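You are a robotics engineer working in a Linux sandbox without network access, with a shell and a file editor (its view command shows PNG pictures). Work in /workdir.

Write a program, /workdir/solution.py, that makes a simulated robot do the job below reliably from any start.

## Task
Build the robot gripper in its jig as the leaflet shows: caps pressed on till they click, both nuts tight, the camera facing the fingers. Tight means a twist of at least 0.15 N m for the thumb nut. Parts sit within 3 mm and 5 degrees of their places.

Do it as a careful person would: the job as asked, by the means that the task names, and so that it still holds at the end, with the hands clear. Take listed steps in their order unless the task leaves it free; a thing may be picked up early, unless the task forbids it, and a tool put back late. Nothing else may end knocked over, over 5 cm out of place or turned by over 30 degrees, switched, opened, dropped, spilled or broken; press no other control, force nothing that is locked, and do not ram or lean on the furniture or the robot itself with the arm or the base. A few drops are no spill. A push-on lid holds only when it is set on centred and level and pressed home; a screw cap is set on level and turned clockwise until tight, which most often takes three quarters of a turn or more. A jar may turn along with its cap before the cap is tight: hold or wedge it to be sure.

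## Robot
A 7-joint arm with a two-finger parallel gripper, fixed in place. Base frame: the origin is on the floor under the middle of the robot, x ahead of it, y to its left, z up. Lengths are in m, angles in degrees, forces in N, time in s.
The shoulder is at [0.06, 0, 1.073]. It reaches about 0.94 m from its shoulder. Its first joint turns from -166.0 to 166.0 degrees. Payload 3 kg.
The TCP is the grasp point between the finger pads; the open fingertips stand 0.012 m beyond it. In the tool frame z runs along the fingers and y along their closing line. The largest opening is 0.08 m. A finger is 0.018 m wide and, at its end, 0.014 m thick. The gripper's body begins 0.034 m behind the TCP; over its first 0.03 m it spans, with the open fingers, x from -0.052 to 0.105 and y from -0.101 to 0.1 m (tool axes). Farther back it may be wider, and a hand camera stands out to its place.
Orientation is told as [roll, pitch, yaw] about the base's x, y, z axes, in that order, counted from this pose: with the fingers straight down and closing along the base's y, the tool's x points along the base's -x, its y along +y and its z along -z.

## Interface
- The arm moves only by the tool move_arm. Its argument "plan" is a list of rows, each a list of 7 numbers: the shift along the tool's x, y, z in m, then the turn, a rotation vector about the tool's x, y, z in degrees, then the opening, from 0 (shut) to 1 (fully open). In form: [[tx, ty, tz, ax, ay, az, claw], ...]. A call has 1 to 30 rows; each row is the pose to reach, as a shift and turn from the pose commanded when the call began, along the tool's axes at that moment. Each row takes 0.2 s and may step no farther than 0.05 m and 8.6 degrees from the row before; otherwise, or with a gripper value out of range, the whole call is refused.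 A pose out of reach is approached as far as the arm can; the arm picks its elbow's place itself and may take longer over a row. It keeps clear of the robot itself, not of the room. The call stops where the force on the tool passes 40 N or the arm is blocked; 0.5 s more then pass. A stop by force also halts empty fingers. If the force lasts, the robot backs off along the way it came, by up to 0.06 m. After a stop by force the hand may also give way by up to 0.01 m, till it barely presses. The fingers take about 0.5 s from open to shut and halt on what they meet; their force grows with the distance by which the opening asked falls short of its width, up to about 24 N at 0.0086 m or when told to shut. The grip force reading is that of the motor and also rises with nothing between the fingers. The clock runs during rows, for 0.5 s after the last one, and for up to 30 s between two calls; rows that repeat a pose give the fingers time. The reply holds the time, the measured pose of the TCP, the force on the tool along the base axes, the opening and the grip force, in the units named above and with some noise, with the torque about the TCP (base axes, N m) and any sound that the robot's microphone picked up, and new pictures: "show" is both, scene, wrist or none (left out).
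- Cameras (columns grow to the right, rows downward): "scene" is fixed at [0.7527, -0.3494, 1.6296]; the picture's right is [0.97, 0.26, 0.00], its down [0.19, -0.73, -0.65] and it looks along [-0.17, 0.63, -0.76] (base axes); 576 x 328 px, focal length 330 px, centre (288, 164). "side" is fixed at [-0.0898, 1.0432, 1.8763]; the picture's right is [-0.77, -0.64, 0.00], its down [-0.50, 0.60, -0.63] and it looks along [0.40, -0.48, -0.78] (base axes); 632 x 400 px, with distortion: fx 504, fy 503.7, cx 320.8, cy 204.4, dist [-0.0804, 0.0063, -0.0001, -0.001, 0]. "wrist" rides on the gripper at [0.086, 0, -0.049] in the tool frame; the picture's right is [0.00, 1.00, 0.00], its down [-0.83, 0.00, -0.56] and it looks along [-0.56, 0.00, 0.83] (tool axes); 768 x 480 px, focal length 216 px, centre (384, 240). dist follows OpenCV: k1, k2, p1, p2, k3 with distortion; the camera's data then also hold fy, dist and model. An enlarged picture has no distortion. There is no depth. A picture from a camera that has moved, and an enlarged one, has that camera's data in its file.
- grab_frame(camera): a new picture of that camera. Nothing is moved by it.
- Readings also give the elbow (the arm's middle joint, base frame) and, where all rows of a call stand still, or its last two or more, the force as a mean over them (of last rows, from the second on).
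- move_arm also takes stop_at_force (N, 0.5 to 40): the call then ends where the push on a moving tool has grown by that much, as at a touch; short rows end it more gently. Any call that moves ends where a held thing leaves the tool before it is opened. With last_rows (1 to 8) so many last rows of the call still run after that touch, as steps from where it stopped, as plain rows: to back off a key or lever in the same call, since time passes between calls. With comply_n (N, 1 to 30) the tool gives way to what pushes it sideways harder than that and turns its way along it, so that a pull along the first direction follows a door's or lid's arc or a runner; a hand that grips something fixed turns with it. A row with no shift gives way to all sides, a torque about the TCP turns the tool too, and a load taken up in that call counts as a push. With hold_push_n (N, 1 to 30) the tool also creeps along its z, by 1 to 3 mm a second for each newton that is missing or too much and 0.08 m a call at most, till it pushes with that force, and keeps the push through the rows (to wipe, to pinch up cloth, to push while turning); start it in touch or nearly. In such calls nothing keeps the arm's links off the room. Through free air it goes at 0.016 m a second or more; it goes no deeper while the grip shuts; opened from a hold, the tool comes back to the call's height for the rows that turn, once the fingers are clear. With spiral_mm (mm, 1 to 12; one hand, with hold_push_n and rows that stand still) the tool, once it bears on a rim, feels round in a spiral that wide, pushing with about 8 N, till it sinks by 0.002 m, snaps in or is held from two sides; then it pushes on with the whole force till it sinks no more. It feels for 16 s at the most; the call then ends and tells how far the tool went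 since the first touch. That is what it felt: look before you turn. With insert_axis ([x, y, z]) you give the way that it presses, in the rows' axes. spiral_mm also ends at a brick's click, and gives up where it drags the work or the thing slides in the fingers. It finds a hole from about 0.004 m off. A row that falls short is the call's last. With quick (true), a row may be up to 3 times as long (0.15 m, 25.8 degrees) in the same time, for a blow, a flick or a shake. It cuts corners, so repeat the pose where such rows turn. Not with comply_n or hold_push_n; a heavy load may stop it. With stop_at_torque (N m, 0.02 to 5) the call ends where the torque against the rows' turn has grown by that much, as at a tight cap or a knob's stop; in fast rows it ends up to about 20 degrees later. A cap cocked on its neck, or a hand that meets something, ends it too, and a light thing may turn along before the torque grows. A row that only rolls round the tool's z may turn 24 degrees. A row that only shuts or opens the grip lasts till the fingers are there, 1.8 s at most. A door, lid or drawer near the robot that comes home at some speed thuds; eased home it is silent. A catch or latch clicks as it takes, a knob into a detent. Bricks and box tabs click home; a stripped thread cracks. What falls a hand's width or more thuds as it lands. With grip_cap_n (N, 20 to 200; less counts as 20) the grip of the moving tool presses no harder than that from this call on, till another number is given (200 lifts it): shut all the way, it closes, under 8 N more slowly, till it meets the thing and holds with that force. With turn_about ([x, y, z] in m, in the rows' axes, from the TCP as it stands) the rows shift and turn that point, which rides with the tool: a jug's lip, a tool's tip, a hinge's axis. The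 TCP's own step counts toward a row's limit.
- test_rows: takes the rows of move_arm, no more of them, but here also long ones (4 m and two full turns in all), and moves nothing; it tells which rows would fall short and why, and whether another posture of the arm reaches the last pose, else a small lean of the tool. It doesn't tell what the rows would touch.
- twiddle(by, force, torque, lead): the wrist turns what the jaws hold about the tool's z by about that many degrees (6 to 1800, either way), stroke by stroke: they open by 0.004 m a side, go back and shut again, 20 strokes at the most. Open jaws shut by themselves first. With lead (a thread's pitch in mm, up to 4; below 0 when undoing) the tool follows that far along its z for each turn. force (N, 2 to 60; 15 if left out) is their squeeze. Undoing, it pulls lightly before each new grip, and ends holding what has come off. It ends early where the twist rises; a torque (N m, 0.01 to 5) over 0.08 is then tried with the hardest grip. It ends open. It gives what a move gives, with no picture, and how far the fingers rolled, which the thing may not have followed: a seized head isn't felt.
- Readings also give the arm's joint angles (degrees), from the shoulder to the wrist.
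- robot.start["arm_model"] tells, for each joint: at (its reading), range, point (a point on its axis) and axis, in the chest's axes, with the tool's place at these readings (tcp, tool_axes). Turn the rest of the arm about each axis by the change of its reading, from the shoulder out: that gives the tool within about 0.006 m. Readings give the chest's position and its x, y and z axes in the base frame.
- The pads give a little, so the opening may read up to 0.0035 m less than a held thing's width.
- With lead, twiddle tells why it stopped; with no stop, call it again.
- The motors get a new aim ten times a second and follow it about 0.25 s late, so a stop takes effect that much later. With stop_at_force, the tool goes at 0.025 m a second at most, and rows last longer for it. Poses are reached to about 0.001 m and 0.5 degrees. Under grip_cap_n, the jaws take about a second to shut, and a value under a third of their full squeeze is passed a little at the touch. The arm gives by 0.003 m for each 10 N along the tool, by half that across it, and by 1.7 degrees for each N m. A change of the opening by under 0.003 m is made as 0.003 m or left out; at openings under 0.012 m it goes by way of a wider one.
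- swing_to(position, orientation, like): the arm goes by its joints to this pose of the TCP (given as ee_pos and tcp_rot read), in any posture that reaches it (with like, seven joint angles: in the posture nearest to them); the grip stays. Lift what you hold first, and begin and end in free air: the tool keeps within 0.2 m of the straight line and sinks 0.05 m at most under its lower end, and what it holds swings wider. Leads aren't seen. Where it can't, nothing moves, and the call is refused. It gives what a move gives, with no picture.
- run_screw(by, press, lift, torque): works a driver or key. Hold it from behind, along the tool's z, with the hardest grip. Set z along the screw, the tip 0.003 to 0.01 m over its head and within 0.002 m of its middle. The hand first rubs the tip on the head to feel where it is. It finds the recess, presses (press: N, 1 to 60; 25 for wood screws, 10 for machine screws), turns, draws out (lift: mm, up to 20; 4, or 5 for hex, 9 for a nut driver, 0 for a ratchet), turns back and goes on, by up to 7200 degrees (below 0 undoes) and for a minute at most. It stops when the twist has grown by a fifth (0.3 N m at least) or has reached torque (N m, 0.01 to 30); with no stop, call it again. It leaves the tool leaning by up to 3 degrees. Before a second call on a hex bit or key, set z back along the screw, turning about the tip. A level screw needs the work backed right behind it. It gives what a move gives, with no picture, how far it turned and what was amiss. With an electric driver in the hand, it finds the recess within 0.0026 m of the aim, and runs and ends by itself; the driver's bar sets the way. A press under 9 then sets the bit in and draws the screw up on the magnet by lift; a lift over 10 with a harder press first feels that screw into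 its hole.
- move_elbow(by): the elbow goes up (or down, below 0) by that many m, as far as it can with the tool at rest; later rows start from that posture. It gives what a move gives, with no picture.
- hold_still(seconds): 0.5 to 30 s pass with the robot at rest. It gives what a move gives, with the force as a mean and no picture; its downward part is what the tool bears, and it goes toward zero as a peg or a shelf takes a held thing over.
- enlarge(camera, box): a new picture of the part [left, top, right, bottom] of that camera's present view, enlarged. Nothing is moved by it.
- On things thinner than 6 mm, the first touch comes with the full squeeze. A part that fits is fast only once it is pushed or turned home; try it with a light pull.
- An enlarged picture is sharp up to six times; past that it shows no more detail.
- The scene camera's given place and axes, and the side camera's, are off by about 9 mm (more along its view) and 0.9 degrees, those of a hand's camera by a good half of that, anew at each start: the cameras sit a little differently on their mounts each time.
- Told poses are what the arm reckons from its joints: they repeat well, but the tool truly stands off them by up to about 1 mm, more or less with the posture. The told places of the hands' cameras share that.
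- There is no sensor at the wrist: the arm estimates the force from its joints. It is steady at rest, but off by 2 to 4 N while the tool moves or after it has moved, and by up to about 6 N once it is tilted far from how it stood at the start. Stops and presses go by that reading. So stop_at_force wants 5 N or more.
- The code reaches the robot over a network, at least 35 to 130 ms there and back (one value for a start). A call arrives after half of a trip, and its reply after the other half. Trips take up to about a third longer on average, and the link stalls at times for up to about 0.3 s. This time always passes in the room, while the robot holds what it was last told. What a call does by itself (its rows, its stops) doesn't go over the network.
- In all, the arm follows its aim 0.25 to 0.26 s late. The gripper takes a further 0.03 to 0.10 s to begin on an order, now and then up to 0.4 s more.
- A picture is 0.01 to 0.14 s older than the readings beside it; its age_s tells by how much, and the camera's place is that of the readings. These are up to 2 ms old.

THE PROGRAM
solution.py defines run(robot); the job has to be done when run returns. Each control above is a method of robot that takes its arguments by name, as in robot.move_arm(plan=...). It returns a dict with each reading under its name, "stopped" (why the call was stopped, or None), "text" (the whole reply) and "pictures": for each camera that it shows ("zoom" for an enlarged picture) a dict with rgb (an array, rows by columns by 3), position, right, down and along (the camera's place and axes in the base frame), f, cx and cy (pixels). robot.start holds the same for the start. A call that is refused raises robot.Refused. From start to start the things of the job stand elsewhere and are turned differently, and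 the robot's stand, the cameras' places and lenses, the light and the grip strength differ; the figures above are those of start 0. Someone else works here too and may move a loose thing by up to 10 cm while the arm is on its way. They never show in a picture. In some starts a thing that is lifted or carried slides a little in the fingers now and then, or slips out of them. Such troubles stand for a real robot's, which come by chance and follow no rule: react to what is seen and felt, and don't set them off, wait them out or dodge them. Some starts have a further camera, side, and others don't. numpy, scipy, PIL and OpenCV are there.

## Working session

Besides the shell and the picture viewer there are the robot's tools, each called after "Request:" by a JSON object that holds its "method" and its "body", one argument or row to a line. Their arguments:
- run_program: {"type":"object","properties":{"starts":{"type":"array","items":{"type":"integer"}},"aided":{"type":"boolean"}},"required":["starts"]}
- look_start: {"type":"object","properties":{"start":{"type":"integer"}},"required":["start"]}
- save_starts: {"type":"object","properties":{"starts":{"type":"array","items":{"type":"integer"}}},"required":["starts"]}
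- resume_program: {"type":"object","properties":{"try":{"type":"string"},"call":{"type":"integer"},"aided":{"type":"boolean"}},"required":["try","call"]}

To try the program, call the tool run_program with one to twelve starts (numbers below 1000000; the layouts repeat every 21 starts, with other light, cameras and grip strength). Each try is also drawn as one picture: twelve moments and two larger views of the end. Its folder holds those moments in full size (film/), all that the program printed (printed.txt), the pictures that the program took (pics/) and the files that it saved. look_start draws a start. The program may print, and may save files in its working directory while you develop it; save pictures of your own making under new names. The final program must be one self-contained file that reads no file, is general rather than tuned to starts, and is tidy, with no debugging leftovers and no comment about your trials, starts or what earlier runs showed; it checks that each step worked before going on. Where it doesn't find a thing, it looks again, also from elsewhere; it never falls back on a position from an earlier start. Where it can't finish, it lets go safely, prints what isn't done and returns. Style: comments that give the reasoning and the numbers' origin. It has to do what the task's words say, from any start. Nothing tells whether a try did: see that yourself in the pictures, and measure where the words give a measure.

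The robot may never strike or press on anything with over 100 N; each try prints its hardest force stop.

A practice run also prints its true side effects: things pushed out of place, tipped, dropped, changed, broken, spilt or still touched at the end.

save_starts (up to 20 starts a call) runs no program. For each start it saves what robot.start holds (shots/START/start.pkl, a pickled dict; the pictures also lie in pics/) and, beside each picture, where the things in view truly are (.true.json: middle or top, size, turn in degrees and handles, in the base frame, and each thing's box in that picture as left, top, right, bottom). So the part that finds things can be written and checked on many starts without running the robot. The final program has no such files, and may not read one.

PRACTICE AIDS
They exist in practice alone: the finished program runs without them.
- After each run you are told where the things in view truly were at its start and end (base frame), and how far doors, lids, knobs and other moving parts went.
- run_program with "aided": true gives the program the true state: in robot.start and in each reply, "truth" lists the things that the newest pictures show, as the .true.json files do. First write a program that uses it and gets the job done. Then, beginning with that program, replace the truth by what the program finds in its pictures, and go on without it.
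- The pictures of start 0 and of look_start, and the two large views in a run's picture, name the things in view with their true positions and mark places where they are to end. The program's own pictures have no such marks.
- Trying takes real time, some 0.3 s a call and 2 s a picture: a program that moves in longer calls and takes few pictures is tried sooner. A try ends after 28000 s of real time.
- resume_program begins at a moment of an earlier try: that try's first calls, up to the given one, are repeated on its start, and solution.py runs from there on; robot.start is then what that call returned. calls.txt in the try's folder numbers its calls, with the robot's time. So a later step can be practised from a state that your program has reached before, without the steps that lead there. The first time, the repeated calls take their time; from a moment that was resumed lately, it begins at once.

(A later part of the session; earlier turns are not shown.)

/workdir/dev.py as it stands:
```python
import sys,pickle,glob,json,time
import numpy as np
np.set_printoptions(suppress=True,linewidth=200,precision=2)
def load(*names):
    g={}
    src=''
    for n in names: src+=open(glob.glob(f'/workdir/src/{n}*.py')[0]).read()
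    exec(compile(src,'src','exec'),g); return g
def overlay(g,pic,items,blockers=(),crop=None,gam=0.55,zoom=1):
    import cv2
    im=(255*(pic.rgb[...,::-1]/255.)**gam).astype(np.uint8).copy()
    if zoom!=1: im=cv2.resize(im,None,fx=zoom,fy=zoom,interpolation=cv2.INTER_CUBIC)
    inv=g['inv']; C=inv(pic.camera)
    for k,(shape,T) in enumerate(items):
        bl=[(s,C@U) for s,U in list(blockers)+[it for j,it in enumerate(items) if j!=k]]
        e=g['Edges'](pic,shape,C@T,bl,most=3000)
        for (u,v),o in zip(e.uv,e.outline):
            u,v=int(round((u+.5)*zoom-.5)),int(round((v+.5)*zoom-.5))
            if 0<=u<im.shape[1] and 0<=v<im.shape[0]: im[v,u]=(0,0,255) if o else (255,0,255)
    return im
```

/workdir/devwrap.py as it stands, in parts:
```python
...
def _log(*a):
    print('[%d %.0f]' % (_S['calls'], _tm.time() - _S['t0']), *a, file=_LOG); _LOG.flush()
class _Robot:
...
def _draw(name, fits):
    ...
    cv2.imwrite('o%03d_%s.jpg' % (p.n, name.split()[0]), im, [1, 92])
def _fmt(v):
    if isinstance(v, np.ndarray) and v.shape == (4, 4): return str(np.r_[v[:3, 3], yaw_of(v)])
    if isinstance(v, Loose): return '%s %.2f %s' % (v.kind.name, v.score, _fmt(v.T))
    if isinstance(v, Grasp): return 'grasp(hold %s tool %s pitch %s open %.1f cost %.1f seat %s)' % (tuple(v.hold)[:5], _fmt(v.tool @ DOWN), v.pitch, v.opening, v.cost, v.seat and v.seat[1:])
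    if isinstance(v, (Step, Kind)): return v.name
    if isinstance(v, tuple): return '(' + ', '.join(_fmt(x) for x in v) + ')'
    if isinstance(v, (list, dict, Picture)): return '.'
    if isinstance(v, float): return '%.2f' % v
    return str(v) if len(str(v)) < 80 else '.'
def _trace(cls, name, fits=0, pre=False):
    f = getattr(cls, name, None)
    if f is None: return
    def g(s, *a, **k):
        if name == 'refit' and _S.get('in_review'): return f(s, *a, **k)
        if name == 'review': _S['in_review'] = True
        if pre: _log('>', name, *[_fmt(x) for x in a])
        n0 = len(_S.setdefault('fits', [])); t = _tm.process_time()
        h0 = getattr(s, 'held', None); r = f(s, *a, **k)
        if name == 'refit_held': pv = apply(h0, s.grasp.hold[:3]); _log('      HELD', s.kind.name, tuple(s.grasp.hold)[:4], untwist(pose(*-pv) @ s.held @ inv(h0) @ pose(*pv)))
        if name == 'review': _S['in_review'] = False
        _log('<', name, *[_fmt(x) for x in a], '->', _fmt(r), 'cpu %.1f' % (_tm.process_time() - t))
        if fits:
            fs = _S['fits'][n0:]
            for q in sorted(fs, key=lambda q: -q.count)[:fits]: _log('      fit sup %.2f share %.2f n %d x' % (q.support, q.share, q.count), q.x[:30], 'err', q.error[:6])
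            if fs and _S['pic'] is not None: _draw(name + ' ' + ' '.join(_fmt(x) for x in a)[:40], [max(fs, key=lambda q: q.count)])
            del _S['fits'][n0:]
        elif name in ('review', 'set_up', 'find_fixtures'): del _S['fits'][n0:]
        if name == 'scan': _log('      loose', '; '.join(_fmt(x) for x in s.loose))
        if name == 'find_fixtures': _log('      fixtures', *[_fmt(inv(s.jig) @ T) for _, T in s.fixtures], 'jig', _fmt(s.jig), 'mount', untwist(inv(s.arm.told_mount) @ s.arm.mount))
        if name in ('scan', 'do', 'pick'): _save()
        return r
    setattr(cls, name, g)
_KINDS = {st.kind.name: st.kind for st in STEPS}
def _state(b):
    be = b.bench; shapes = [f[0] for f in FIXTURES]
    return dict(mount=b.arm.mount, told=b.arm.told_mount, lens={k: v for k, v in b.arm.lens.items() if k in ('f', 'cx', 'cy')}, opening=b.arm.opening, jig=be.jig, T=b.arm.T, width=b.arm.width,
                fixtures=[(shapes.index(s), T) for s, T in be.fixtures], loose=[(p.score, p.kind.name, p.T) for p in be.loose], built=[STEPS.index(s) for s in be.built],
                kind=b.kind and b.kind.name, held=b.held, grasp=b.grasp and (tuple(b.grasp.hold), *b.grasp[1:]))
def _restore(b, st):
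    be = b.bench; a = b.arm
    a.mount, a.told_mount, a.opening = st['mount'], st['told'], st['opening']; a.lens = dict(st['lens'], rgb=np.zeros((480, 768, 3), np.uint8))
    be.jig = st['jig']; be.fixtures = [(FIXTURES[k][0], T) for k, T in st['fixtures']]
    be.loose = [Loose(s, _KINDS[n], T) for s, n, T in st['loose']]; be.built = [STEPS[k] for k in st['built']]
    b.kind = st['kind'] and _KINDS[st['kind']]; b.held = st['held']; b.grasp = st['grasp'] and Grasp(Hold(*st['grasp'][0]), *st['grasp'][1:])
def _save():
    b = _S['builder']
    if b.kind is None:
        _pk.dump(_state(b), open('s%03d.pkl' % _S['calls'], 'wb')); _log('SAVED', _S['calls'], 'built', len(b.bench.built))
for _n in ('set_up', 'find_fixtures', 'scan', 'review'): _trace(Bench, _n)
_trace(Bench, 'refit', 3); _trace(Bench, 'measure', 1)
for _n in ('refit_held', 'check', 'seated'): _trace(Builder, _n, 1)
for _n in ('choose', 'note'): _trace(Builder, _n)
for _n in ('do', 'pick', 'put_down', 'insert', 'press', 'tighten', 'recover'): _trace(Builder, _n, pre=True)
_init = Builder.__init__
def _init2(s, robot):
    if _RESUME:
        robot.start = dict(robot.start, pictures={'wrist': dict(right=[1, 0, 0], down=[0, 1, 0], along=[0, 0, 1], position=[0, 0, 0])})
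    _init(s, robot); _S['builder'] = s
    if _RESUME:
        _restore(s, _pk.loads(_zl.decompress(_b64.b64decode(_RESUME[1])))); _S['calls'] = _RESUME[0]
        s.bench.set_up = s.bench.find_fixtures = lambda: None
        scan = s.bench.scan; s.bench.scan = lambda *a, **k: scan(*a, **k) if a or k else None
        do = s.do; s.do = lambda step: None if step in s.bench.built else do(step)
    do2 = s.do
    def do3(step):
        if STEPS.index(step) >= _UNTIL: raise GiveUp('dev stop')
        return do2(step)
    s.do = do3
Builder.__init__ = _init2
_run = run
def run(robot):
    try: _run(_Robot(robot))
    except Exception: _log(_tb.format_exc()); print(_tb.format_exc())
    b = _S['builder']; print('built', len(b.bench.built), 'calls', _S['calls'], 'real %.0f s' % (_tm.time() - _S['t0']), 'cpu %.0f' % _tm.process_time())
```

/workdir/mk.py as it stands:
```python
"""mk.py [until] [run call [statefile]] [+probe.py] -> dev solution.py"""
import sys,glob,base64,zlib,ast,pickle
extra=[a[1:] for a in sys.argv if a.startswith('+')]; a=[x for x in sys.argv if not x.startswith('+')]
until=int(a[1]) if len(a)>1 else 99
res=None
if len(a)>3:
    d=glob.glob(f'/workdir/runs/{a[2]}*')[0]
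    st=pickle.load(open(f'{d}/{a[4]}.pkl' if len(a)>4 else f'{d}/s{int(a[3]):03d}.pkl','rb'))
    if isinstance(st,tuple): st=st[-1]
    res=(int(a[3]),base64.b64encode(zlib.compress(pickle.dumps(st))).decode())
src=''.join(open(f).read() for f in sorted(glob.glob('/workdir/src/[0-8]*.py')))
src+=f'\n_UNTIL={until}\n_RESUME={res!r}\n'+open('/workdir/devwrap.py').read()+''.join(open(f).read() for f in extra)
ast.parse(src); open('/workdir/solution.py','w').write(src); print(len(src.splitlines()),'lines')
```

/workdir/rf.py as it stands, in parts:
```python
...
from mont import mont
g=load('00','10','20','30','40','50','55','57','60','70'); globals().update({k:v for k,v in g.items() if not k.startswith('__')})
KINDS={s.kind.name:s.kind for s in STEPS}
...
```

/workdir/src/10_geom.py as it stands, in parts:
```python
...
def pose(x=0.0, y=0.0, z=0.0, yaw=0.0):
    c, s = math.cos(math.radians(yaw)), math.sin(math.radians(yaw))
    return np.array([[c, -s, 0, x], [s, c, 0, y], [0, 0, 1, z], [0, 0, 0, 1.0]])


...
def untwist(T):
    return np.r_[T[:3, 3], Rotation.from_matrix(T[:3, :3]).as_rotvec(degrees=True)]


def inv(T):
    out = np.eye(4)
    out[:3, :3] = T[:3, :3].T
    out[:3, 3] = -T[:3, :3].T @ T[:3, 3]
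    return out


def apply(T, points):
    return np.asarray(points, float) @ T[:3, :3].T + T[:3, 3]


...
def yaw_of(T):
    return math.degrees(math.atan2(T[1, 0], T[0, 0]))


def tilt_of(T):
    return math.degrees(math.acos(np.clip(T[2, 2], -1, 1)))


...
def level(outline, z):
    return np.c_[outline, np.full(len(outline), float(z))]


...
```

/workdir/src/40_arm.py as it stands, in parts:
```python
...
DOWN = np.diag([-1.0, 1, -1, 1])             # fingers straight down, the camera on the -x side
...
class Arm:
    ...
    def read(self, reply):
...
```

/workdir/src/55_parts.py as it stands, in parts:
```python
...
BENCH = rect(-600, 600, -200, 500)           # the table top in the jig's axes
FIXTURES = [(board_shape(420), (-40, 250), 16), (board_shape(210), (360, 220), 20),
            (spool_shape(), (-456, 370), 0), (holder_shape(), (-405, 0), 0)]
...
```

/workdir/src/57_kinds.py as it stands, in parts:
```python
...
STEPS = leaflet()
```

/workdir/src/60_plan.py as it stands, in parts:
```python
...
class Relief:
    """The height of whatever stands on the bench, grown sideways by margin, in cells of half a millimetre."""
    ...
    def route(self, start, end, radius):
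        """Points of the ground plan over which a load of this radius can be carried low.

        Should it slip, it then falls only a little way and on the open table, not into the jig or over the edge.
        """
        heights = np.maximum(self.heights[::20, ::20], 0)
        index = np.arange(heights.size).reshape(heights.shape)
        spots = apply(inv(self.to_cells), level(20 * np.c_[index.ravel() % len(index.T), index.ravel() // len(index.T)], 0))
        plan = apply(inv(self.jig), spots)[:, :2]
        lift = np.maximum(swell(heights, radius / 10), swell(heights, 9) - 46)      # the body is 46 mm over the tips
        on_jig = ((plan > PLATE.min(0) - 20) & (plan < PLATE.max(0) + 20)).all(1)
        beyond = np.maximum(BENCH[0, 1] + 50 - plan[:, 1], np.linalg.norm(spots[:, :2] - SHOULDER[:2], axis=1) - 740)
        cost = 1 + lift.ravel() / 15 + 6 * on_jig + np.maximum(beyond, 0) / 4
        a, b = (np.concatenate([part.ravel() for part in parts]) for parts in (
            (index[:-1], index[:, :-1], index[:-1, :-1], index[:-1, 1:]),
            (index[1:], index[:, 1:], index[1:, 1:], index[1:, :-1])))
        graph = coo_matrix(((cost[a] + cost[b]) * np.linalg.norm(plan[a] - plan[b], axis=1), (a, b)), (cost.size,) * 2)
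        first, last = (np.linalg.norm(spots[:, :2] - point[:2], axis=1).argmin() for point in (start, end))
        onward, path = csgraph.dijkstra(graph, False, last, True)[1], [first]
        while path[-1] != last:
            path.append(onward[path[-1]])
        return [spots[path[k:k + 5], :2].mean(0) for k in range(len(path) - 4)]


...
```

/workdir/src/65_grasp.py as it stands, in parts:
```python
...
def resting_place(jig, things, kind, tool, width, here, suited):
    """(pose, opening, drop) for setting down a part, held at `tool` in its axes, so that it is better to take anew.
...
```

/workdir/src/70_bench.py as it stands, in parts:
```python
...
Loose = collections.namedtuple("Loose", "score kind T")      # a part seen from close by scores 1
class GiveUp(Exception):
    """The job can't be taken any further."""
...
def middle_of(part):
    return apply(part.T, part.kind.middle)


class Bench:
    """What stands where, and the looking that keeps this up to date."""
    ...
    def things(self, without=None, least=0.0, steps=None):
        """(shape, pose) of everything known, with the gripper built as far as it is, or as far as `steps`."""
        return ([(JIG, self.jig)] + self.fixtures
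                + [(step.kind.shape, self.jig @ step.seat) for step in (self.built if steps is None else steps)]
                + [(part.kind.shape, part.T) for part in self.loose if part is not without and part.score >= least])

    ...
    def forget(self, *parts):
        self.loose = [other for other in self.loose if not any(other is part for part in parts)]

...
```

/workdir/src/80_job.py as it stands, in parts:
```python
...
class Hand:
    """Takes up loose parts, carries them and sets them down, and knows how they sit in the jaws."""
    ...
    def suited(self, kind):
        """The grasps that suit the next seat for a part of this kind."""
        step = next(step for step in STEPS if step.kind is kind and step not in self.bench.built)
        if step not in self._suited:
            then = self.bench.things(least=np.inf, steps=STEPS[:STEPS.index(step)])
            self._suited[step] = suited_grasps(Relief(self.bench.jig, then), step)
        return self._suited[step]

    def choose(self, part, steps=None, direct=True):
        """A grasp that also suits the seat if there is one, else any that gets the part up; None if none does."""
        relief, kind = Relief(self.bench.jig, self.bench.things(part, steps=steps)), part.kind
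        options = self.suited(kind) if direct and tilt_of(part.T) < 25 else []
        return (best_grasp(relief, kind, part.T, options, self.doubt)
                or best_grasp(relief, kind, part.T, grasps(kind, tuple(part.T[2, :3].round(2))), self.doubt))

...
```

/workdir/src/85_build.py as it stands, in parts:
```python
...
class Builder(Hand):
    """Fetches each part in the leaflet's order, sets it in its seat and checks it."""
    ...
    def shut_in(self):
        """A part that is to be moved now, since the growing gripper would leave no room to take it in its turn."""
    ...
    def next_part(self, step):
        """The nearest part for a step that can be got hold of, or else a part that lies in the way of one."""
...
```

```bash
cd /workdir && cp devwrap.py devwrap_v1.py && python - <<'EOF'
s=open('devwrap.py').read()
a=s.index('def _fmt(v):'); b=s.index('_KINDS = ')
new='''def _fmt(v):
    if isinstance(v, np.ndarray) and v.shape == (4, 4):
        be = _S['builder'].bench
        U = inv(be.jig) @ v if be.jig is not None else v
        return str(np.r_[U[:3, 3], yaw_of(U), tilt_of(U)].round(1))
    if isinstance(v, np.ndarray) and v.shape == (3,):
        be = _S['builder'].bench
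        return str((apply(inv(be.jig), v) if be.jig is not None else v).round(1))
    if isinstance(v, Loose): return '%s %.2f %s' % (v.kind.name, v.score, _fmt(v.T))
    if isinstance(v, Grasp): return 'grasp(hold %s w%s tool %s lean %.0f open %.1f cost %.1f turn %s)' % (v.hold.middle, v.hold.width, np.r_[v.tool[:3, 3], yaw_of(v.tool @ DOWN)].round(1), tilt_of(v.tool @ DOWN), v.opening, v.cost, None if v.turn is None else round(yaw_of(v.turn)))
    if isinstance(v, (Step, Kind)): return v.name
    if isinstance(v, tuple): return '(' + ', '.join(_fmt(x) for x in v) + ')'
    if isinstance(v, (list, dict, Picture)): return '.'
    if isinstance(v, float): return '%.2f' % v
    return str(v) if len(str(v)) < 80 else '.'
def _trace(cls, name, fits=0, pre=False, quiet=False):
    f = getattr(cls, name) if cls else globals()[name]
    def g(*a, **k):
        s = a[0]; args = a[1:] if cls else [x for x in a if isinstance(x, (Kind, Step))]
        if pre: _log('>', name, *[_fmt(x) for x in args])
        n0 = len(_S.setdefault('fits', [])); t = _tm.process_time(); pic0 = _S['pic']
        h0 = getattr(s, 'held', None)
        try: r = f(*a, **k)
        except Lost: _log('<', name, 'LOST'); raise
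        if name == 'look_at_held': pv = apply(h0, s.grasp.hold.middle); _log('      HELD', s.kind.name, s.grasp.hold.middle, untwist(pose(*-pv) @ s.held @ inv(h0) @ pose(*pv)))
        if name == 'close_on': seen = inv(s.arm.T) @ a[1].T; _log('      OFF', apply(seen, a[2].hold.middle) - apply(inv(a[2].tool), a[2].hold.middle), 'width', s.arm.width)
        dt = _tm.process_time() - t
        if not quiet or dt > 3: _log('<', name, *[_fmt(x) for x in args], '->', _fmt(r), 'cpu %.1f' % dt)
        fs = _S['fits'][n0:]
        if fits:
            best = sorted(fs, key=lambda q: -q.count)
            for q in best[:fits]: _log('      fit sup %.2f share %.2f n %d x' % (q.support, q.share, q.count), q.x[:30], 'err', q.error[:6])
            if fs and _S['pic'] is not None: _draw(name + ' ' + ' '.join(_fmt(x) for x in args)[:40], best[:1])
        if fits or name in ('review', 'set_up', 'find_fixtures', 'search'): del _S['fits'][n0:]
        if name == 'find_fixtures': _log('      fixtures', *[_fmt(T) for _, T in s.fixtures], 'jig', np.r_[s.jig[:3, 3], yaw_of(s.jig)], 'mount', untwist(inv(s.arm.told_mount) @ s.arm.mount))
        return r
    setattr(cls, name, g) if cls else globals().__setitem__(name, g)
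'''
s=s[:a]+new+s[b:]
a=s.index('def _save():')
s=s[:a]+'''def _save():
    b = _S['builder']
    if b.kind is None:
        _pk.dump(_state(b), open('s%03d.pkl' % _S['calls'], 'wb')); _log('SAVED', _S['calls'], 'built', len(b.bench.built))
for _n in ('set_up', 'find_fixtures', 'confirm'): _trace(Bench, _n)
_trace(Bench, 'review', quiet=True); _trace(Bench, 'travel', quiet=True)
for _n in ('inspect', 'search'): _trace(Bench, _n, pre=True)
_trace(Bench, 'refit', 2); _trace(Bench, 'measure', 1); _trace(None, 'find_pose', 3); _trace(None, 'resting_place')
for _n in ('look_at_held', 'check'): _trace(Builder, _n, 1)
for _n in ('close_on', 'lower', 'next_part'): _trace(Builder, _n)
for _n in ('shut_in', 'suited', 'choose'): _trace(Builder, _n, quiet=True)
for _n in ('do', 'pick', 'put_down', 'insert', 'press', 'tighten', 'recover', 'centre', 'withdraw'): _trace(Builder, _n, pre=True)
_sits = sits
def sits(kind, T, seat):
    off = inv(seat) @ T; r = _sits(kind, T, seat)
    _log('      SITS', kind.name, r, apply(off, kind.middle) - kind.middle, 'yaw %.1f tilt %.1f' % (yaw_of(off), tilt_of(off))); return r
_init = Builder.__init__
def _init2(s, robot):
    if _RESUME:
        robot.start = dict(robot.start, pictures={'wrist': dict(right=[1, 0, 0], down=[0, 1, 0], along=[0, 0, 1], position=[0, 0, 0])})
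    _S['builder'] = s; _init(s, robot)
    do = s.do
    def do2(step):
        if step in s.bench.built: return
        _save(); _log('      loose', '; '.join(_fmt(x) for x in s.bench.loose))
        if STEPS.index(step) >= _UNTIL: raise GiveUp('dev stop')
        return do(step)
    s.do = do2
    if _RESUME:
        _restore(s, _pk.loads(_zl.decompress(_b64.b64decode(_RESUME[1])))); _S['calls'] = _RESUME[0]
        if Builder.build is _build: s.build = lambda: [s.do(step) for step in STEPS]
_build = Builder.build
Builder.__init__ = _init2
_run = run
def run(robot):
    try: _run(_Robot(robot))
    except Exception: _log(_tb.format_exc()); print(_tb.format_exc())
    b = _S['builder']; print('built', len(b.bench.built), 'calls', _S['calls'], 'real %.0f s' % (_tm.time() - _S['t0']), 'cpu %.0f' % _tm.process_time())
'''
open('devwrap.py','w').write(s)
r=open('rf.py').read().replace("'57','60','70')","'57','60','65','70')")
open('rf.py','w').write(r)
EOF
cat lg.sh; ls runs probes; ls runs/025_start4 | head -30; python mk.py
```

```text
#!/bin/bash
# lg.sh run [from call] [to call]
awk -v a=${2:-0} -v b=${3:-99999} '{n=substr($1,2)+0; if(substr($1,1,1)!="[" || (n>=a && n<=b)) print}' runs/$1*/log.txt | grep -vE 'look f=|< review|SAVED' | sed -E 's/ J \[[^]]*\]//; s/\{.stop_at_force.: ([0-9.]+)\}/sf\1/; s/ cpu [0-9.]+//; s/ +/ /g; s/move_arm/mv/; s/the force on the tool changed by as much as was asked/force/' | cut -c1-${W:-170}
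probes:
finger.py
frame.py
nut1.py
nut2.py
nut3.py
scan.py

runs:
002_start1
003_start0
004_start0
005_start0
006_start0
007_start0
008_start0
009_start1
009_start10
009_start12
009_start17
009_start3
009_start4
009_start8
009_start9
010_start0
011_start0
012_start0
013_start0
014_start0
015_start0
016_start0
017_start0
018_start0
019_start0
020_start0
021_start0
021_start1
021_start3
021_start4
022_start4
023_start4
024_start4
025_start4
calls.txt
film
film.png
log.txt
pics
printed.txt
solution.py
1975 lines
```

```bash
cd /workdir && cat > t14.py <<'EOF'
from dev import *
g=load('00','10','20','30','40','50','55','57','60','65','70','80','85'); globals().update({k:v for k,v in g.items() if not k.startswith('__')})
f=sorted(glob.glob('runs/021_start4/s*.pkl'))[0]
st=pickle.load(open(f,'rb'))
K={s.kind.name:s.kind for s in STEPS}
h=Hand.__new__(Builder); h.bench=Bench(None); b=h.bench; h._suited={}; h.doubt=0
b.jig=st['jig']; b.fixtures=[(FIXTURES[k][0],T) for k,T in st['fixtures']]; b.loose=[Loose(s,K[n],T) for s,n,T in st['loose']]
print(b.jig[:3,3],yaw_of(b.jig),len(b.loose))
for step in STEPS:
    t=time.time(); su=h.suited(step.kind); t1=time.time()-t
    t=time.time(); si=h.shut_in(); t2=time.time()-t
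    t=time.time(); p=h.next_part(step); gr=h.choose(p); t3=time.time()-t
    best=min(su,key=lambda g:g.cost) if su else None
    t=time.time(); r=Relief(b.jig,b.things(p),8); via=r.route(middle_of(p),(b.jig@step.seat)[:3,3],20); t4=time.time()-t
    print(f'{step.name:28s} suited {len(su):3d} best {best.cost:.1f} {best.hold.middle} | {t1:.1f}s shut {si and si.kind.name} {t2:.1f}s | {p.kind.name} cost {gr.cost:.1f} open {gr.opening:.0f} turn {gr.turn is not None} {t3:.1f}s route {len(via)} {t4:.1f}s')
    if gr.turn is None:
        t=time.time(); rp=resting_place(b.jig,b.things(p,steps=STEPS),p.kind,gr.tool,gr.hold.width,middle_of(p),su); print('    rest',rp and ((inv(b.jig)@rp[0])[:3,3],rp[1:]),(inv(b.jig)@p.T)[:3,3],'%.1fs'%(time.time()-t))
    b.forget(p); b.built.append(step)
EOF
python t14.py
```

```text
[406.16 420.8  735.09] -44.98167326090239 19
frame                        suited  21 best 0.2 (0, 0, 32) | 0.0s shut None 1.1s | frame cost 1.0 open 51 turn True 0.0s route 2 0.0s
servo                        suited   2 best 4.1 (0, -9.5, 34) | 0.0s shut None 0.9s | servo cost 4.9 open 50 turn True 0.0s route 10 0.0s
pinion                       suited 156 best 0.5 (0, 0, 14.5) | 0.1s shut None 0.9s | pinion cost 0.5 open 26 turn True 0.0s route 2 0.0s
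right gear link              suited  44 best 0.0 (0, 0, 15) | 0.0s shut None 0.8s | orange gear link cost 0.6 open 24 turn True 0.0s route 0 0.0s
left gear link               suited  81 best 0.5 (0, 0, 15) | 0.0s shut None 0.7s | blue gear link cost 0.5 open 24 turn True 0.0s route 8 0.0s
right guide link             suited  42 best 0.2 (0, 0, 15) | 0.1s shut None 0.7s | guide link cost 0.3 open 24 turn True 0.0s route 1 0.0s
left guide link              suited  28 best 1.1 (0, 0, 15) | 0.0s shut None 0.7s | guide link cost 1.8 open 24 turn True 0.0s route 6 0.0s
right finger                 suited  18 best 0.1 (-5, 21, 5) | 0.0s shut None 0.7s | orange finger cost 1.0 open 26 turn True 0.0s route 7 0.0s
left finger                  suited  24 best 0.4 (5, 21, 5) | 0.0s shut None 0.6s | blue finger cost 4.1 open 26 turn True 0.0s route 4 0.0s
cap of the right gear link   suited 108 best 0.0 (0, 0, 6) | 0.1s shut None 0.6s | cap cost 7.2 open 24 turn False 0.5s route 0 0.0s
    rest (array([180., 110.,   0.]), (26.0, 0.9062177826491258)) [94.21 18.66  0.  ] 1.8s
cap of the right guide link  suited 108 best 0.0 (0, 0, 6) | 0.1s shut None 0.3s | cap cost 0.1 open 26 turn True 0.0s route 0 0.0s
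cap of the left gear link    suited 108 best 0.0 (0, 0, 6) | 0.1s shut None 0.2s | cap cost 0.0 open 26 turn True 0.0s route 8 0.0s
cap of the left guide link   suited 108 best 0.1 (0, 0, 6) | 0.1s shut None 0.2s | cap cost 2.8 open 24 turn True 0.1s route 6 0.0s
right pad                    suited  18 best 1.7 (-5.6, 0, 15) | 0.0s shut None 0.2s | pad cost 8.7 open 36 turn True 0.0s route 1 0.0s
left pad                     suited  18 best 1.7 (-5.6, 0, 15) | 0.0s shut None 0.2s | pad cost 2.4 open 26 turn True 0.0s route 0 0.0s
cover                        suited  12 best 0.2 (0, 17, 13) | 0.0s shut None 0.2s | cover cost 1.2 open 36 turn True 0.0s route 2 0.0s
right nut                    suited 108 best 0.0 (0, 0, 8.3) | 0.1s shut None 0.2s | nut cost 2.3 open 32 turn False 0.2s route 0 0.0s
    rest (array([150.,  70.,   0.]), (31.6, 0.0)) [107.25  64.71   0.  ] 0.3s
left nut                     suited 108 best 0.0 (0, 0, 8.3) | 0.1s shut None 0.0s | nut cost 0.0 open 32 turn True 0.0s route 4 0.0s
camera                       suited  12 best 0.2 (0, 0, 24) | 0.0s shut None 0.0s | camera cost 1.1 open 40 turn True 0.0s route 6 0.0s
```

```bash
cd /workdir && python mk.py
```

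```text
1975 lines
```

Request:
{"method": "run_program", "body": {
  "starts": [0,1,3,4]
}}

```text
start 0: the program ran to its end; ended at 561 s after 237 calls; force stops 0; side effects: none; picture: runs/026_start0/film.png
truly, at the start (base frame, m): gripper frame middle [0.326, 0.527, 0.764], turned -72.0 degrees; servo middle [0.586, 0.575, 0.76], turned 7.0 degrees; pinion middle [0.504, 0.673, 0.744], turned -120.0 degrees; gear link middle [0.423, 0.38, 0.748], turned 31.0 degrees; guide link middle [0.457, 0.607, 0.748], turned -2.0 degrees; finger middle [0.394, 0.757, 0.743], turned -176.0 degrees; finger pad middle [0.734, 0.253, 0.745], turned 159.0 degrees; gear link middle [0.511, 0.177, 0.748], turned 47.0 degrees; guide link middle [0.496, 0.519, 0.748], turned 71.0 degrees; finger middle [0.7, 0.323, 0.743], turned -74.0 degrees; finger pad middle [0.774, 0.402, 0.745], turned 140.0 degrees; cover middle [0.668, 0.181, 0.745], turned -53.0 degrees; wrist camera middle [0.202, 0.664, 0.753], turned -116.0 degrees; pin cap middle [0.481, 0.23, 0.741], turned 2.0 degrees; pin cap middle [0.899, 0.234, 0.741], turned 32.0 degrees; pin cap middle [0.809, 0.344, 0.741], turned 49.0 degrees
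truly, at the end (base frame, m): gripper frame middle [0.372, 0.507, 0.764], turned 0.0 degrees; servo middle [0.586, 0.575, 0.76], turned 7.0 degrees; pinion middle [0.504, 0.673, 0.744], turned -120.0 degrees; gear link middle [0.423, 0.38, 0.748], turned 31.0 degrees; guide link middle [0.466, 0.613, 0.748], turned 2.0 degrees; finger middle [0.394, 0.757, 0.743], turned -176.0 degrees; finger pad middle [0.734, 0.253, 0.745], turned 159.0 degrees; gear link middle [0.511, 0.177, 0.748], turned 47.0 degrees; guide link middle [0.496, 0.519, 0.748], turned 71.0 degrees; finger middle [0.7, 0.323, 0.743], turned -74.0 degrees; finger pad middle [0.776, 0.158, 0.745], turned -160.0 degrees; cover middle [0.613, 0.109, 0.745], turned -55.0 degrees; wrist camera middle [0.202, 0.664, 0.753], turned -116.0 degrees; pin cap middle [0.481, 0.23, 0.741], turned 2.0 degrees; pin cap middle [0.899, 0.234, 0.741], turned 32.0 degrees; pin cap middle [0.809, 0.344, 0.741], turned 49.0 degrees
Stopped: the frame couldn't be fitted
Not done: frame, servo, pinion, right gear link, left gear link, right guide link, left guide link, right finger, left finger, cap of the right gear link, cap of the right guide link, cap of the left gear link, cap of the left guide link, right pad, left pad, cover, right nut, left nut, camera
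built 0 calls 237 real 750 s cpu 45

start 1: the program ran to its end; ended at 521 s after 237 calls; force stops 0; side effects: none; picture: runs/026_start1/film.png
truly, at the start (base frame, m): gripper frame middle [0.33, 0.564, 0.764], turned -63.0 degrees; servo middle [0.184, 0.618, 0.76], turned 10.0 degrees; pinion middle [0.272, 0.456, 0.744], turned 32.0 degrees; gear link middle [0.061, 0.776, 0.748], turned 165.0 degrees; guide link middle [0.406, 0.736, 0.748], turned -79.0 degrees; finger middle [0.251, 0.805, 0.743], turned -58.0 degrees; finger pad middle [0.582, 0.567, 0.745], turned -1.0 degrees; gear link middle [0.565, 0.146, 0.748], turned -27.0 degrees; guide link middle [0.378, 0.342, 0.748], turned 168.0 degrees; finger middle [0.593, 0.394, 0.743], turned -76.0 degrees; finger pad middle [0.729, 0.353, 0.745], turned 107.0 degrees; cover middle [0.7, 0.225, 0.745], turned 36.0 degrees; wrist camera middle [0.215, 0.515, 0.753], turned 175.0 degrees; pin cap middle [0.784, 0.12, 0.741], turned 69.0 degrees; pin cap middle [0.624, 0.313, 0.741], turned 144.0 degrees; pin cap middle [0.7, 0.404, 0.741], turned -80.0 degrees
truly, at the end (base frame, m): gripper frame middle [0.336, 0.685, 0.764], turned 0.0 degrees; servo middle [0.184, 0.618, 0.76], turned 10.0 degrees; pinion middle [0.272, 0.456, 0.744], turned 32.0 degrees; gear link middle [0.061, 0.776, 0.748], turned 165.0 degrees; guide link middle [0.434, 0.746, 0.748], turned -74.0 degrees; finger middle [0.251, 0.805, 0.743], turned -58.0 degrees; finger pad middle [0.582, 0.567, 0.745], turned -1.0 degrees; gear link middle [0.565, 0.146, 0.748], turned -27.0 degrees; guide link middle [0.378, 0.342, 0.748], turned 168.0 degrees; finger middle [0.593, 0.394, 0.743], turned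 -76.0 degrees; finger pad middle [0.729, 0.353, 0.745], turned 107.0 degrees; cover middle [0.7, 0.225, 0.745], turned 36.0 degrees; wrist camera middle [0.215, 0.515, 0.753], turned 175.0 degrees; pin cap middle [0.784, 0.12, 0.741], turned 69.0 degrees; pin cap middle [0.624, 0.313, 0.741], turned 144.0 degrees; pin cap middle [0.7, 0.404, 0.741], turned -80.0 degrees
Stopped: the frame couldn't be fitted
Not done: frame, servo, pinion, right gear link, left gear link, right guide link, left guide link, right finger, left finger, cap of the right gear link, cap of the right guide link, cap of the left gear link, cap of the left guide link, right pad, left pad, cover, right nut, left nut, camera
built 0 calls 237 real 691 s cpu 44

start 3: the program ran to its end; ended at 560 s after 240 calls; force stops 0; side effects: none; picture: runs/026_start3/film.png
truly, at the start (base frame, m): gripper frame middle [0.277, 0.445, 0.764], turned -40.0 degrees; servo middle [0.251, 0.68, 0.76], turned 85.0 degrees; pinion middle [0.422, 0.671, 0.744], turned -101.0 degrees; gear link middle [0.396, 0.565, 0.748], turned 114.0 degrees; guide link middle [0.192, 0.623, 0.748], turned -68.0 degrees; finger middle [0.203, 0.832, 0.743], turned -133.0 degrees; finger pad middle [0.798, 0.188, 0.745], turned -37.0 degrees; gear link middle [0.723, 0.243, 0.748], turned -129.0 degrees; guide link middle [0.749, 0.351, 0.748], turned 4.0 degrees; finger middle [0.55, 0.341, 0.743], turned 139.0 degrees; finger pad middle [0.673, 0.48, 0.745], turned -123.0 degrees; cover middle [0.903, 0.133, 0.745], turned 51.0 degrees; wrist camera middle [0.327, 0.74, 0.753], turned -72.0 degrees; pin cap middle [0.706, 0.049, 0.741], turned 77.0 degrees; pin cap middle [0.442, 0.234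, 0.741], turned 109.0 degrees; pin cap middle [0.668, 0.35, 0.741], turned -152.0 degrees
truly, at the end (base frame, m): gripper frame middle [0.279, 0.514, 0.764], turned 0.0 degrees; servo middle [0.251, 0.68, 0.76], turned 85.0 degrees; pinion middle [0.422, 0.671, 0.744], turned -101.0 degrees; gear link middle [0.396, 0.565, 0.748], turned 114.0 degrees; guide link middle [0.192, 0.623, 0.748], turned -68.0 degrees; finger middle [0.203, 0.832, 0.743], turned -133.0 degrees; finger pad middle [0.798, 0.188, 0.745], turned -37.0 degrees; gear link middle [0.723, 0.243, 0.748], turned -129.0 degrees; guide link middle [0.749, 0.351, 0.748], turned 4.0 degrees; finger middle [0.604, 0.249, 0.743], turned -160.0 degrees; finger pad middle [0.673, 0.48, 0.745], turned -123.0 degrees; cover middle [0.903, 0.133, 0.745], turned 51.0 degrees; wrist camera middle [0.327, 0.74, 0.753], turned -72.0 degrees; pin cap middle [0.706, 0.049, 0.741], turned 77.0 degrees; pin cap middle [0.442, 0.234, 0.741], turned 109.0 degrees; pin cap middle [0.668, 0.35, 0.741], turned -152.0 degrees
Stopped: the frame couldn't be fitted
Not done: frame, servo, pinion, right gear link, left gear link, right guide link, left guide link, right finger, left finger, cap of the right gear link, cap of the right guide link, cap of the left gear link, cap of the left guide link, right pad, left pad, cover, right nut, left nut, camera
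built 0 calls 240 real 749 s cpu 48

start 4: the program ran to its end; ended at 523 s after 240 calls; force stops 0; side effects: none; picture: runs/026_start4/film.png
truly, at the start (base frame, m): gripper frame middle [0.269, 0.575, 0.764], turned -167.0 degrees; servo middle [0.038, 0.758, 0.76], turned -79.0 degrees; pinion middle [0.399, 0.666, 0.744], turned 48.0 degrees; gear link middle [-0.03, 0.665, 0.748], turned 68.0 degrees; guide link middle [0.038, 0.574, 0.748], turned 162.0 degrees; finger middle [0.283, 0.796, 0.743], turned 168.0 degrees; finger pad middle [0.69, 0.413, 0.745], turned 20.0 degrees; gear link middle [0.289, 0.309, 0.748], turned -68.0 degrees; guide link middle [0.602, 0.355, 0.748], turned -13.0 degrees; finger middle [0.782, 0.164, 0.743], turned 73.0 degrees; finger pad middle [0.355, 0.246, 0.745], turned 58.0 degrees; cover middle [0.495, 0.22, 0.745], turned -180.0 degrees; wrist camera middle [0.097, 0.623, 0.753], turned 152.0 degrees; pin cap middle [0.689, 0.193, 0.741], turned 10.0 degrees; pin cap middle [0.785, 0.307, 0.741], turned 174.0 degrees; pin cap middle [0.486, 0.367, 0.741], turned -46.0 degrees
truly, at the end (base frame, m): gripper frame middle [0.293, 0.611, 0.764], turned 180.0 degrees; servo middle [0.038, 0.758, 0.76], turned -79.0 degrees; pinion middle [0.399, 0.666, 0.744], turned 48.0 degrees; gear link middle [-0.03, 0.665, 0.748], turned 68.0 degrees; guide link middle [0.038, 0.574, 0.748], turned 162.0 degrees; finger middle [0.283, 0.796, 0.743], turned 168.0 degrees; finger pad middle [0.69, 0.413, 0.745], turned 20.0 degrees; gear link middle [0.289, 0.309, 0.748], turned -68.0 degrees; guide link middle [0.602, 0.355, 0.748], turned -13.0 degrees; finger middle [0.782, 0.164, 0.743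], turned 73.0 degrees; finger pad middle [0.355, 0.246, 0.745], turned 58.0 degrees; cover middle [0.495, 0.22, 0.745], turned -180.0 degrees; wrist camera middle [0.097, 0.623, 0.753], turned 152.0 degrees; pin cap middle [0.689, 0.193, 0.741], turned 10.0 degrees; pin cap middle [0.785, 0.307, 0.741], turned 174.0 degrees; thumb nut middle [0.643, 0.294, 0.742], turned 156.0 degrees
Stopped: the frame couldn't be fitted
Not done: frame, servo, pinion, right gear link, left gear link, right guide link, left guide link, right finger, left finger, cap of the right gear link, cap of the right guide link, cap of the left gear link, cap of the left guide link, right pad, left pad, cover, right nut, left nut, camera
built 0 calls 240 real 705 s cpu 35
```

```bash
cd /workdir && W=220 ./lg.sh 026_start3 18 62
```

```text
[19 44] mv 12 t37 [ 335.5 561. 1064.9] [ -0.3 -25.2 45.1] F [-0.2 0.6 0. ] w79.7 g0 
[20 49] < find_fixtures -> None
[20 49] fixtures [-23.7 266.8 0. 6.6 0. ] [377.1 235. 0. 4.2 0. ] [-458.3 371. 0. -0. 0. ] [-404.4 0.1 0. -0. 0. ] jig [477.52 420.07 734.85 -45.04] mount [ 7.28 -0.46 3.42 -0.05 -0.33 -0.08]
[21 53] mv 11 t43 [ 192.2 674.4 1076.1] [ 0.4 8. 45.2] F [1.7 0.4 1.6] w79.7 g0 
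[24 64] mv 13 t49 [ 403.6 543.7 1074.9] [ 0. 8.2 44.8] F [-0.9 1. 0.8] w79.7 g0 
[27 75] mv 14 t56 [ 601.6 346.9 1075.7] [ 0. 8.2 44.9] F [0.1 0.9 0.1] w79.7 g0 
[30 86] mv 13 t63 [ 735. 134.5 1074.3] [ 0. 7.7 45.1] F [-0.2 1.4 0.4] w79.7 g0 
[32 90] loose blue finger 0.62 [-531.3 105. 0. -87.5 0. ]; camera 0.51 [-333. 116.3 0. -24.6 0. ]; servo 0.77 [-342.8 23.8 0. 130.4 0. ]; guide link 0.74 [-370.3 -48.3 0. -23.2 0. ]; frame 0.55 [-159.4 -106.5 0. 5.1 0. ]
[32 90] > do frame
[32 90] > pick orange finger 0.86 [ 93.6 40.4 0. -176.2 0. ]
[33 96] mv 17 t70 [533.1 305. 827.6] [-0.2 0.2 48.6] F [0.4 1.5 3. ] w25.9 g0 
[34 98] < refit orange finger 0.86 [ 93.6 40.4 0. -176.2 0. ] . . -> orange finger 1.00 [ 93.7 41.2 -1. -176.2 0. ]
[34 98] fit sup 0.92 share 0.88 n 397 x [ 0.7 0.45 -1.01 0. 0. 0.03] err [0.09 0.1 0.17 0. 0. 0.04]
[34 98] fit sup 0.92 share 0.88 n 396 x [ 0.4 0.33 -1. 0. 0. -0.03] err [0.1 0.1 0.17 0. 0. 0.04]
[34 98] < confirm orange finger 0.86 [ 93.6 40.4 0. -176.2 0. ] -> orange finger 1.00 [ 93.7 41.2 -1. -176.2 0. ]
[35 100] mv 10 t73 [534.5 306.7 775. ] [ 0.2 0. 49.1] F [0. 0.9 2.5] w25.9 g0 
[36 102] mv 9 sf6 t76 [533.8 306. 751.9] [ 0.2 0. 48.6] F [ 0.6 -0.5 1.3] w25.9 g0 
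[37 103] < refit orange finger 1.00 [ 93.7 41.2 -1. -176.2 0. ] . . -> orange finger 1.00 [ 93.5 41.4 -0.7 -176.2 0. ]
[37 103] fit sup 0.94 share 0.94 n 337 x [0.05 0.3 0.35 0. 0. 0.03] err [0.16 0.17 0.11 0. 0. 0.05]
[38 105] mv 1 t77 [533.8 305.9 751.9] [ 0.2 0. 48.6] F [ 0.7 -0.6 1.3] w15.4 g40 
[38 105] OFF [-0.38 -0.03 -0.1 ] width 15.4
[38 105] < close_on orange finger 1.00 [ 93.5 41.4 -0.7 -176.2 0. ] grasp(hold (-21.5, 83.5, 10) w15.8 tool [-21.5 83.5 17.8 -90. ] lean 0 open 25.8 cost 4.1 turn 0) -> True
[38 105] < pick orange finger 0.86 [ 93.6 40.4 0. -176.2 0. ] -> True
[38 105] > put_down
[38 105] < resting_place orange finger -> ([ 163. -21.8 0. -115. 0. ], 25.80, 0.00)
[39 115] mv 19 t82 [626. 218.1 769.4] [ -0.2 0. 110.2] F [-0.4 0.7 1.1] w15.4 g40 
[40 117] HELD orange finger (-21.5, 83.5, 10) [ 0.13 0.05 -0.17 -0.13 0.25 -0.1 ]
[40 117] < look_at_held -> .
[40 117] fit sup 0.98 share 0.91 n 232 x [ 0.13 0.05 -0.17 -0.13 0.25 -0.1 ] err [0.29 0.05 0.16 0.26 0.11 0.06]
[41 124] mv 14 sf6 t86 [626.3 217.9 751.9] [ -0.2 -0.1 109.7] F [0.3 1.4 3.1] w15.4 g40 
[42 125] mv 1 t87 [626.1 217.9 750.9] [ -0.2 -0.1 109.7] F [0.8 1.1 0.8] w26.2 g0 
[43 127] mv 7 sf15 t89 [626.3 217.6 771.5] [ -0.2 -0.1 109.7] F [1.4 0.7 0.3] w26.2 g0 
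[43 127] < put_down -> None
[43 127] < next_part frame -> frame 0.55 [-159.4 -106.5 0. 5.1 0. ]
[43 127] > pick frame 0.55 [-159.4 -106.5 0. 5.1 0. ]
[44 131] mv 17 t94 [289.2 457.7 845.6] [-0.3 0. 50.1] F [1.1 1.2 0.7] w51.2 g0 
[45 133] < refit frame 0.55 [-159.4 -106.5 0. 5.1 0. ] . . -> frame 1.00 [-160. -106.3 -0.2 5.1 0. ]
[45 133] fit sup 0.77 share 0.75 n 524 x [-0.31 0.56 -0.23 0. 0. 0.07] err [0.04 0.04 0.09 0. 0. 0.05]
[45 133] < confirm frame 0.55 [-159.4 -106.5 0. 5.1 0. ] -> frame 1.00 [-160. -106.3 -0.2 5.1 0. ]
[46 135] mv 9 t97 [289.2 457.6 809.9] [ 0.4 0.2 50.1] F [0.1 1.5 1.7] w51.2 g0 
[47 139] mv 15 sf6 t100 [289.7 458.6 770.7] [ 0.2 -0.2 50.2] F [0.1 1.1 0.3] w51.2 g0 
[48 140] < refit frame 1.00 [-160. -106.3 -0.2 5.1 0. ] . . -> frame 1.00 [-160.2 -106. -0. 5.2 0. ]
[48 140] fit sup 0.82 share 0.75 n 522 x [0.01 0.34 0.19 0. 0. 0.05] err [0.04 0.04 0.04 0. 0. 0.05]
[49 142] mv 1 t102 [289.6 458.5 770.7] [ 0.1 -0.2 50.2] F [0.1 0.8 0.1] w41.6 g40 
[49 142] OFF [0.22 0.26 0.1 ] width 41.6
[49 142] < close_on frame 1.00 [-160.2 -106. -0. 5.2 0. ] grasp(hold (0, 0, 32) w41 tool [ 0. 0. 35.8 90. ] lean 0 open 51.0 cost 0.5 turn 0) -> True
[49 142] < pick frame 0.55 [-159.4 -106.5 0. 5.1 0. ] -> True
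[49 142] > insert frame
[50 151] mv 22 t107 [513.3 640.9 909.2] [-0.2 -0.1 44.1] F [ 1.3 0.6 -1.2] w41.6 g40 
[51 153] mv 22 t108 [528.7 654.7 930.9] [ 0.2 -0.3 43.7] F [-0.5 2.3 -1.7] w41.6 g40 {'out of reach, approached as far as the arm can': 'row 2 (row 2: the arm is stretched; short by 0.018 m and 0.0 degrees)'}
[51 153] < insert frame -> False
[51 153] > put_down
[51 153] < resting_place frame -> ([-219.2 -60.8 0. 45. 0. ], 51.00, 0.00)
[52 164] mv 22 t115 [280.1 533.1 788.8] [ 0. 0. 90.1] F [ 0.4 0.6 -0.2] w41.6 g40 
[53 167] mv 4 t117 [279.3 532.7 786.2] [ 0. 0. 90.1] F [-0.6 0.9 -0.1] w41.6 g40 
[54 168] HELD frame (0, 0, 32) [-0.07 -0.04 0.12 0.18 0.31 0.17]
[54 168] < look_at_held -> .
[54 168] fit sup 0.82 share 0.71 n 497 x [-0.07 -0.04 0.12 0.18 0.31 0.17] err [0.04 0.03 0.05 0.06 0.07 0.06]
[55 172] mv 12 sf6 t120 [279.6 531.9 770.6] [ 0.1 -0.1 90.1] F [0.1 2. 0.5] w41.6 g40 
[56 174] mv 1 t122 [279.8 531.9 769.7] [ 0.1 -0.1 90.1] F [-0.1 1.2 1.6] w51.5 g0 
[57 177] mv 12 sf15 t124 [279.4 531.5 813.8] [ 0.1 -0.1 90.1] F [0.4 1.3 0. ] w51.5 g0 
[57 177] < put_down -> None
[57 177] < next_part frame -> frame 1.00 [-219.2 -60.8 0. 45. 0. ]
[57 177] > pick frame 1.00 [-219.2 -60.8 0. 45. 0. ]
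[58 179] mv 8 t127 [279.6 532.1 845.8] [ 0.1 -0.1 90.1] F [0.1 0.9 1.2] w51.5 g0 
[59 180] < refit frame 1.00 [-219.2 -60.8 0. 45. 0. ] . . -> frame 1.00 [-218.6 -61.4 -0.2 45. 0. ]
[59 180] fit sup 0.78 share 0.72 n 507 x [ 0.01 -0.77 -0.23 0. 0. -0.04] err [0.03 0.04 0.09 0. 0. 0.05]
[59 180] < confirm frame 1.00 [-219.2 -60.8 0. 45. 0. ] -> frame 1.00 [-218.6 -61.4 -0.2 45. 0. ]
[60 182] mv 9 t130 [279.6 531.4 810. ] [ 0.1 -0.1 89.6] F [0.1 1.1 0.2] w51.5 g0 
[61 185] mv 15 sf6 t134 [280.1 531.9 770.4] [ 0.1 -0.1 90.1] F [1.5 0.7 0.8] w51.5 g0 
[62 187] < refit frame 1.00 [-218.6 -61.4 -0.2 45. 0. ] . . -> frame 1.00 [-218.5 -61.2 -0.3 45. 0. ]
[62 187] fit sup 0.82 share 0.73 n 510 x [ 0.2 0.04 -0.04 0. 0. -0.03] err [0.03 0.04 0.04 0. 0. 0.04]
```

```bash
cd /workdir && python - <<'EOF'
s=open('src/60_plan.py').read()
old=s[s.index("        spots = apply(inv(self.to_cells)"):s.index("        lift = np.maximum(")]
new='''        plan = 10.0 * np.argwhere(index >= 0)[:, ::-1] + BENCH.min(0) - 100
        spots = apply(self.jig, level(plan, 0))
'''
s=s.replace(old,new)
open('src/60_plan.py','w').write(s)
EOF
cat > t15.py <<'EOF'
from dev import *
import cv2
g=load('00','10','20','30','40','50','55','57','60','65','70','80','85'); globals().update({k:v for k,v in g.items() if not k.startswith('__')})
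K={s.kind.name:s.kind for s in STEPS}
ims=[]
for run in ('026_start3','026_start0'):
    st=pickle.load(open(sorted(glob.glob(f'runs/{run}/s*.pkl'))[0],'rb'))
    h=Hand.__new__(Builder); h.bench=Bench(None); b=h.bench; h._suited={}; h.doubt=0
    b.jig=st['jig']; b.fixtures=[(FIXTURES[k][0],T) for k,T in st['fixtures']]; b.loose=[Loose(s,K[n],T) for s,n,T in st['loose']]
    r=Relief(b.jig,b.things(),8); im=cv2.cvtColor(np.clip(255-3*np.maximum(r.heights,0),0,255).astype(np.uint8),cv2.COLOR_GRAY2BGR)
    for step in STEPS:
        p=h.next_part(step); r=Relief(b.jig,b.things(p),8); e=(b.jig@step.seat)[:3,3]
        via=r.route(middle_of(p),e,min(step.kind.radius,50))
        P=apply(r.to_cells,level(np.array([middle_of(p)[:2],*via,e[:2]]),735))[:,:2]
        cv2.polylines(im,[P.astype(np.int32)],False,tuple(int(c) for c in np.random.randint(0,220,3)),4)
        b.forget(p); b.built.append(step)
    ims.append(cv2.resize(im[::-1][300:1700],None,fx=.4,fy=.4,interpolation=cv2.INTER_AREA))
cv2.imwrite('v/a.png',np.concatenate(ims))
EOF
python t15.py
```

```text
Traceback (most recent call last):
  File "/workdir/t15.py", line 12, in <module>
    p=h.next_part(step); r=Relief(b.jig,b.things(p),8); e=(b.jig@step.seat)[:3,3]
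  File "src", line 1715, in next_part
  File "src", line 1467, in search
  File "src", line 1395, in survey
  File "src", line 1321, in travel
AttributeError: 'NoneType' object has no attribute 'width'
```

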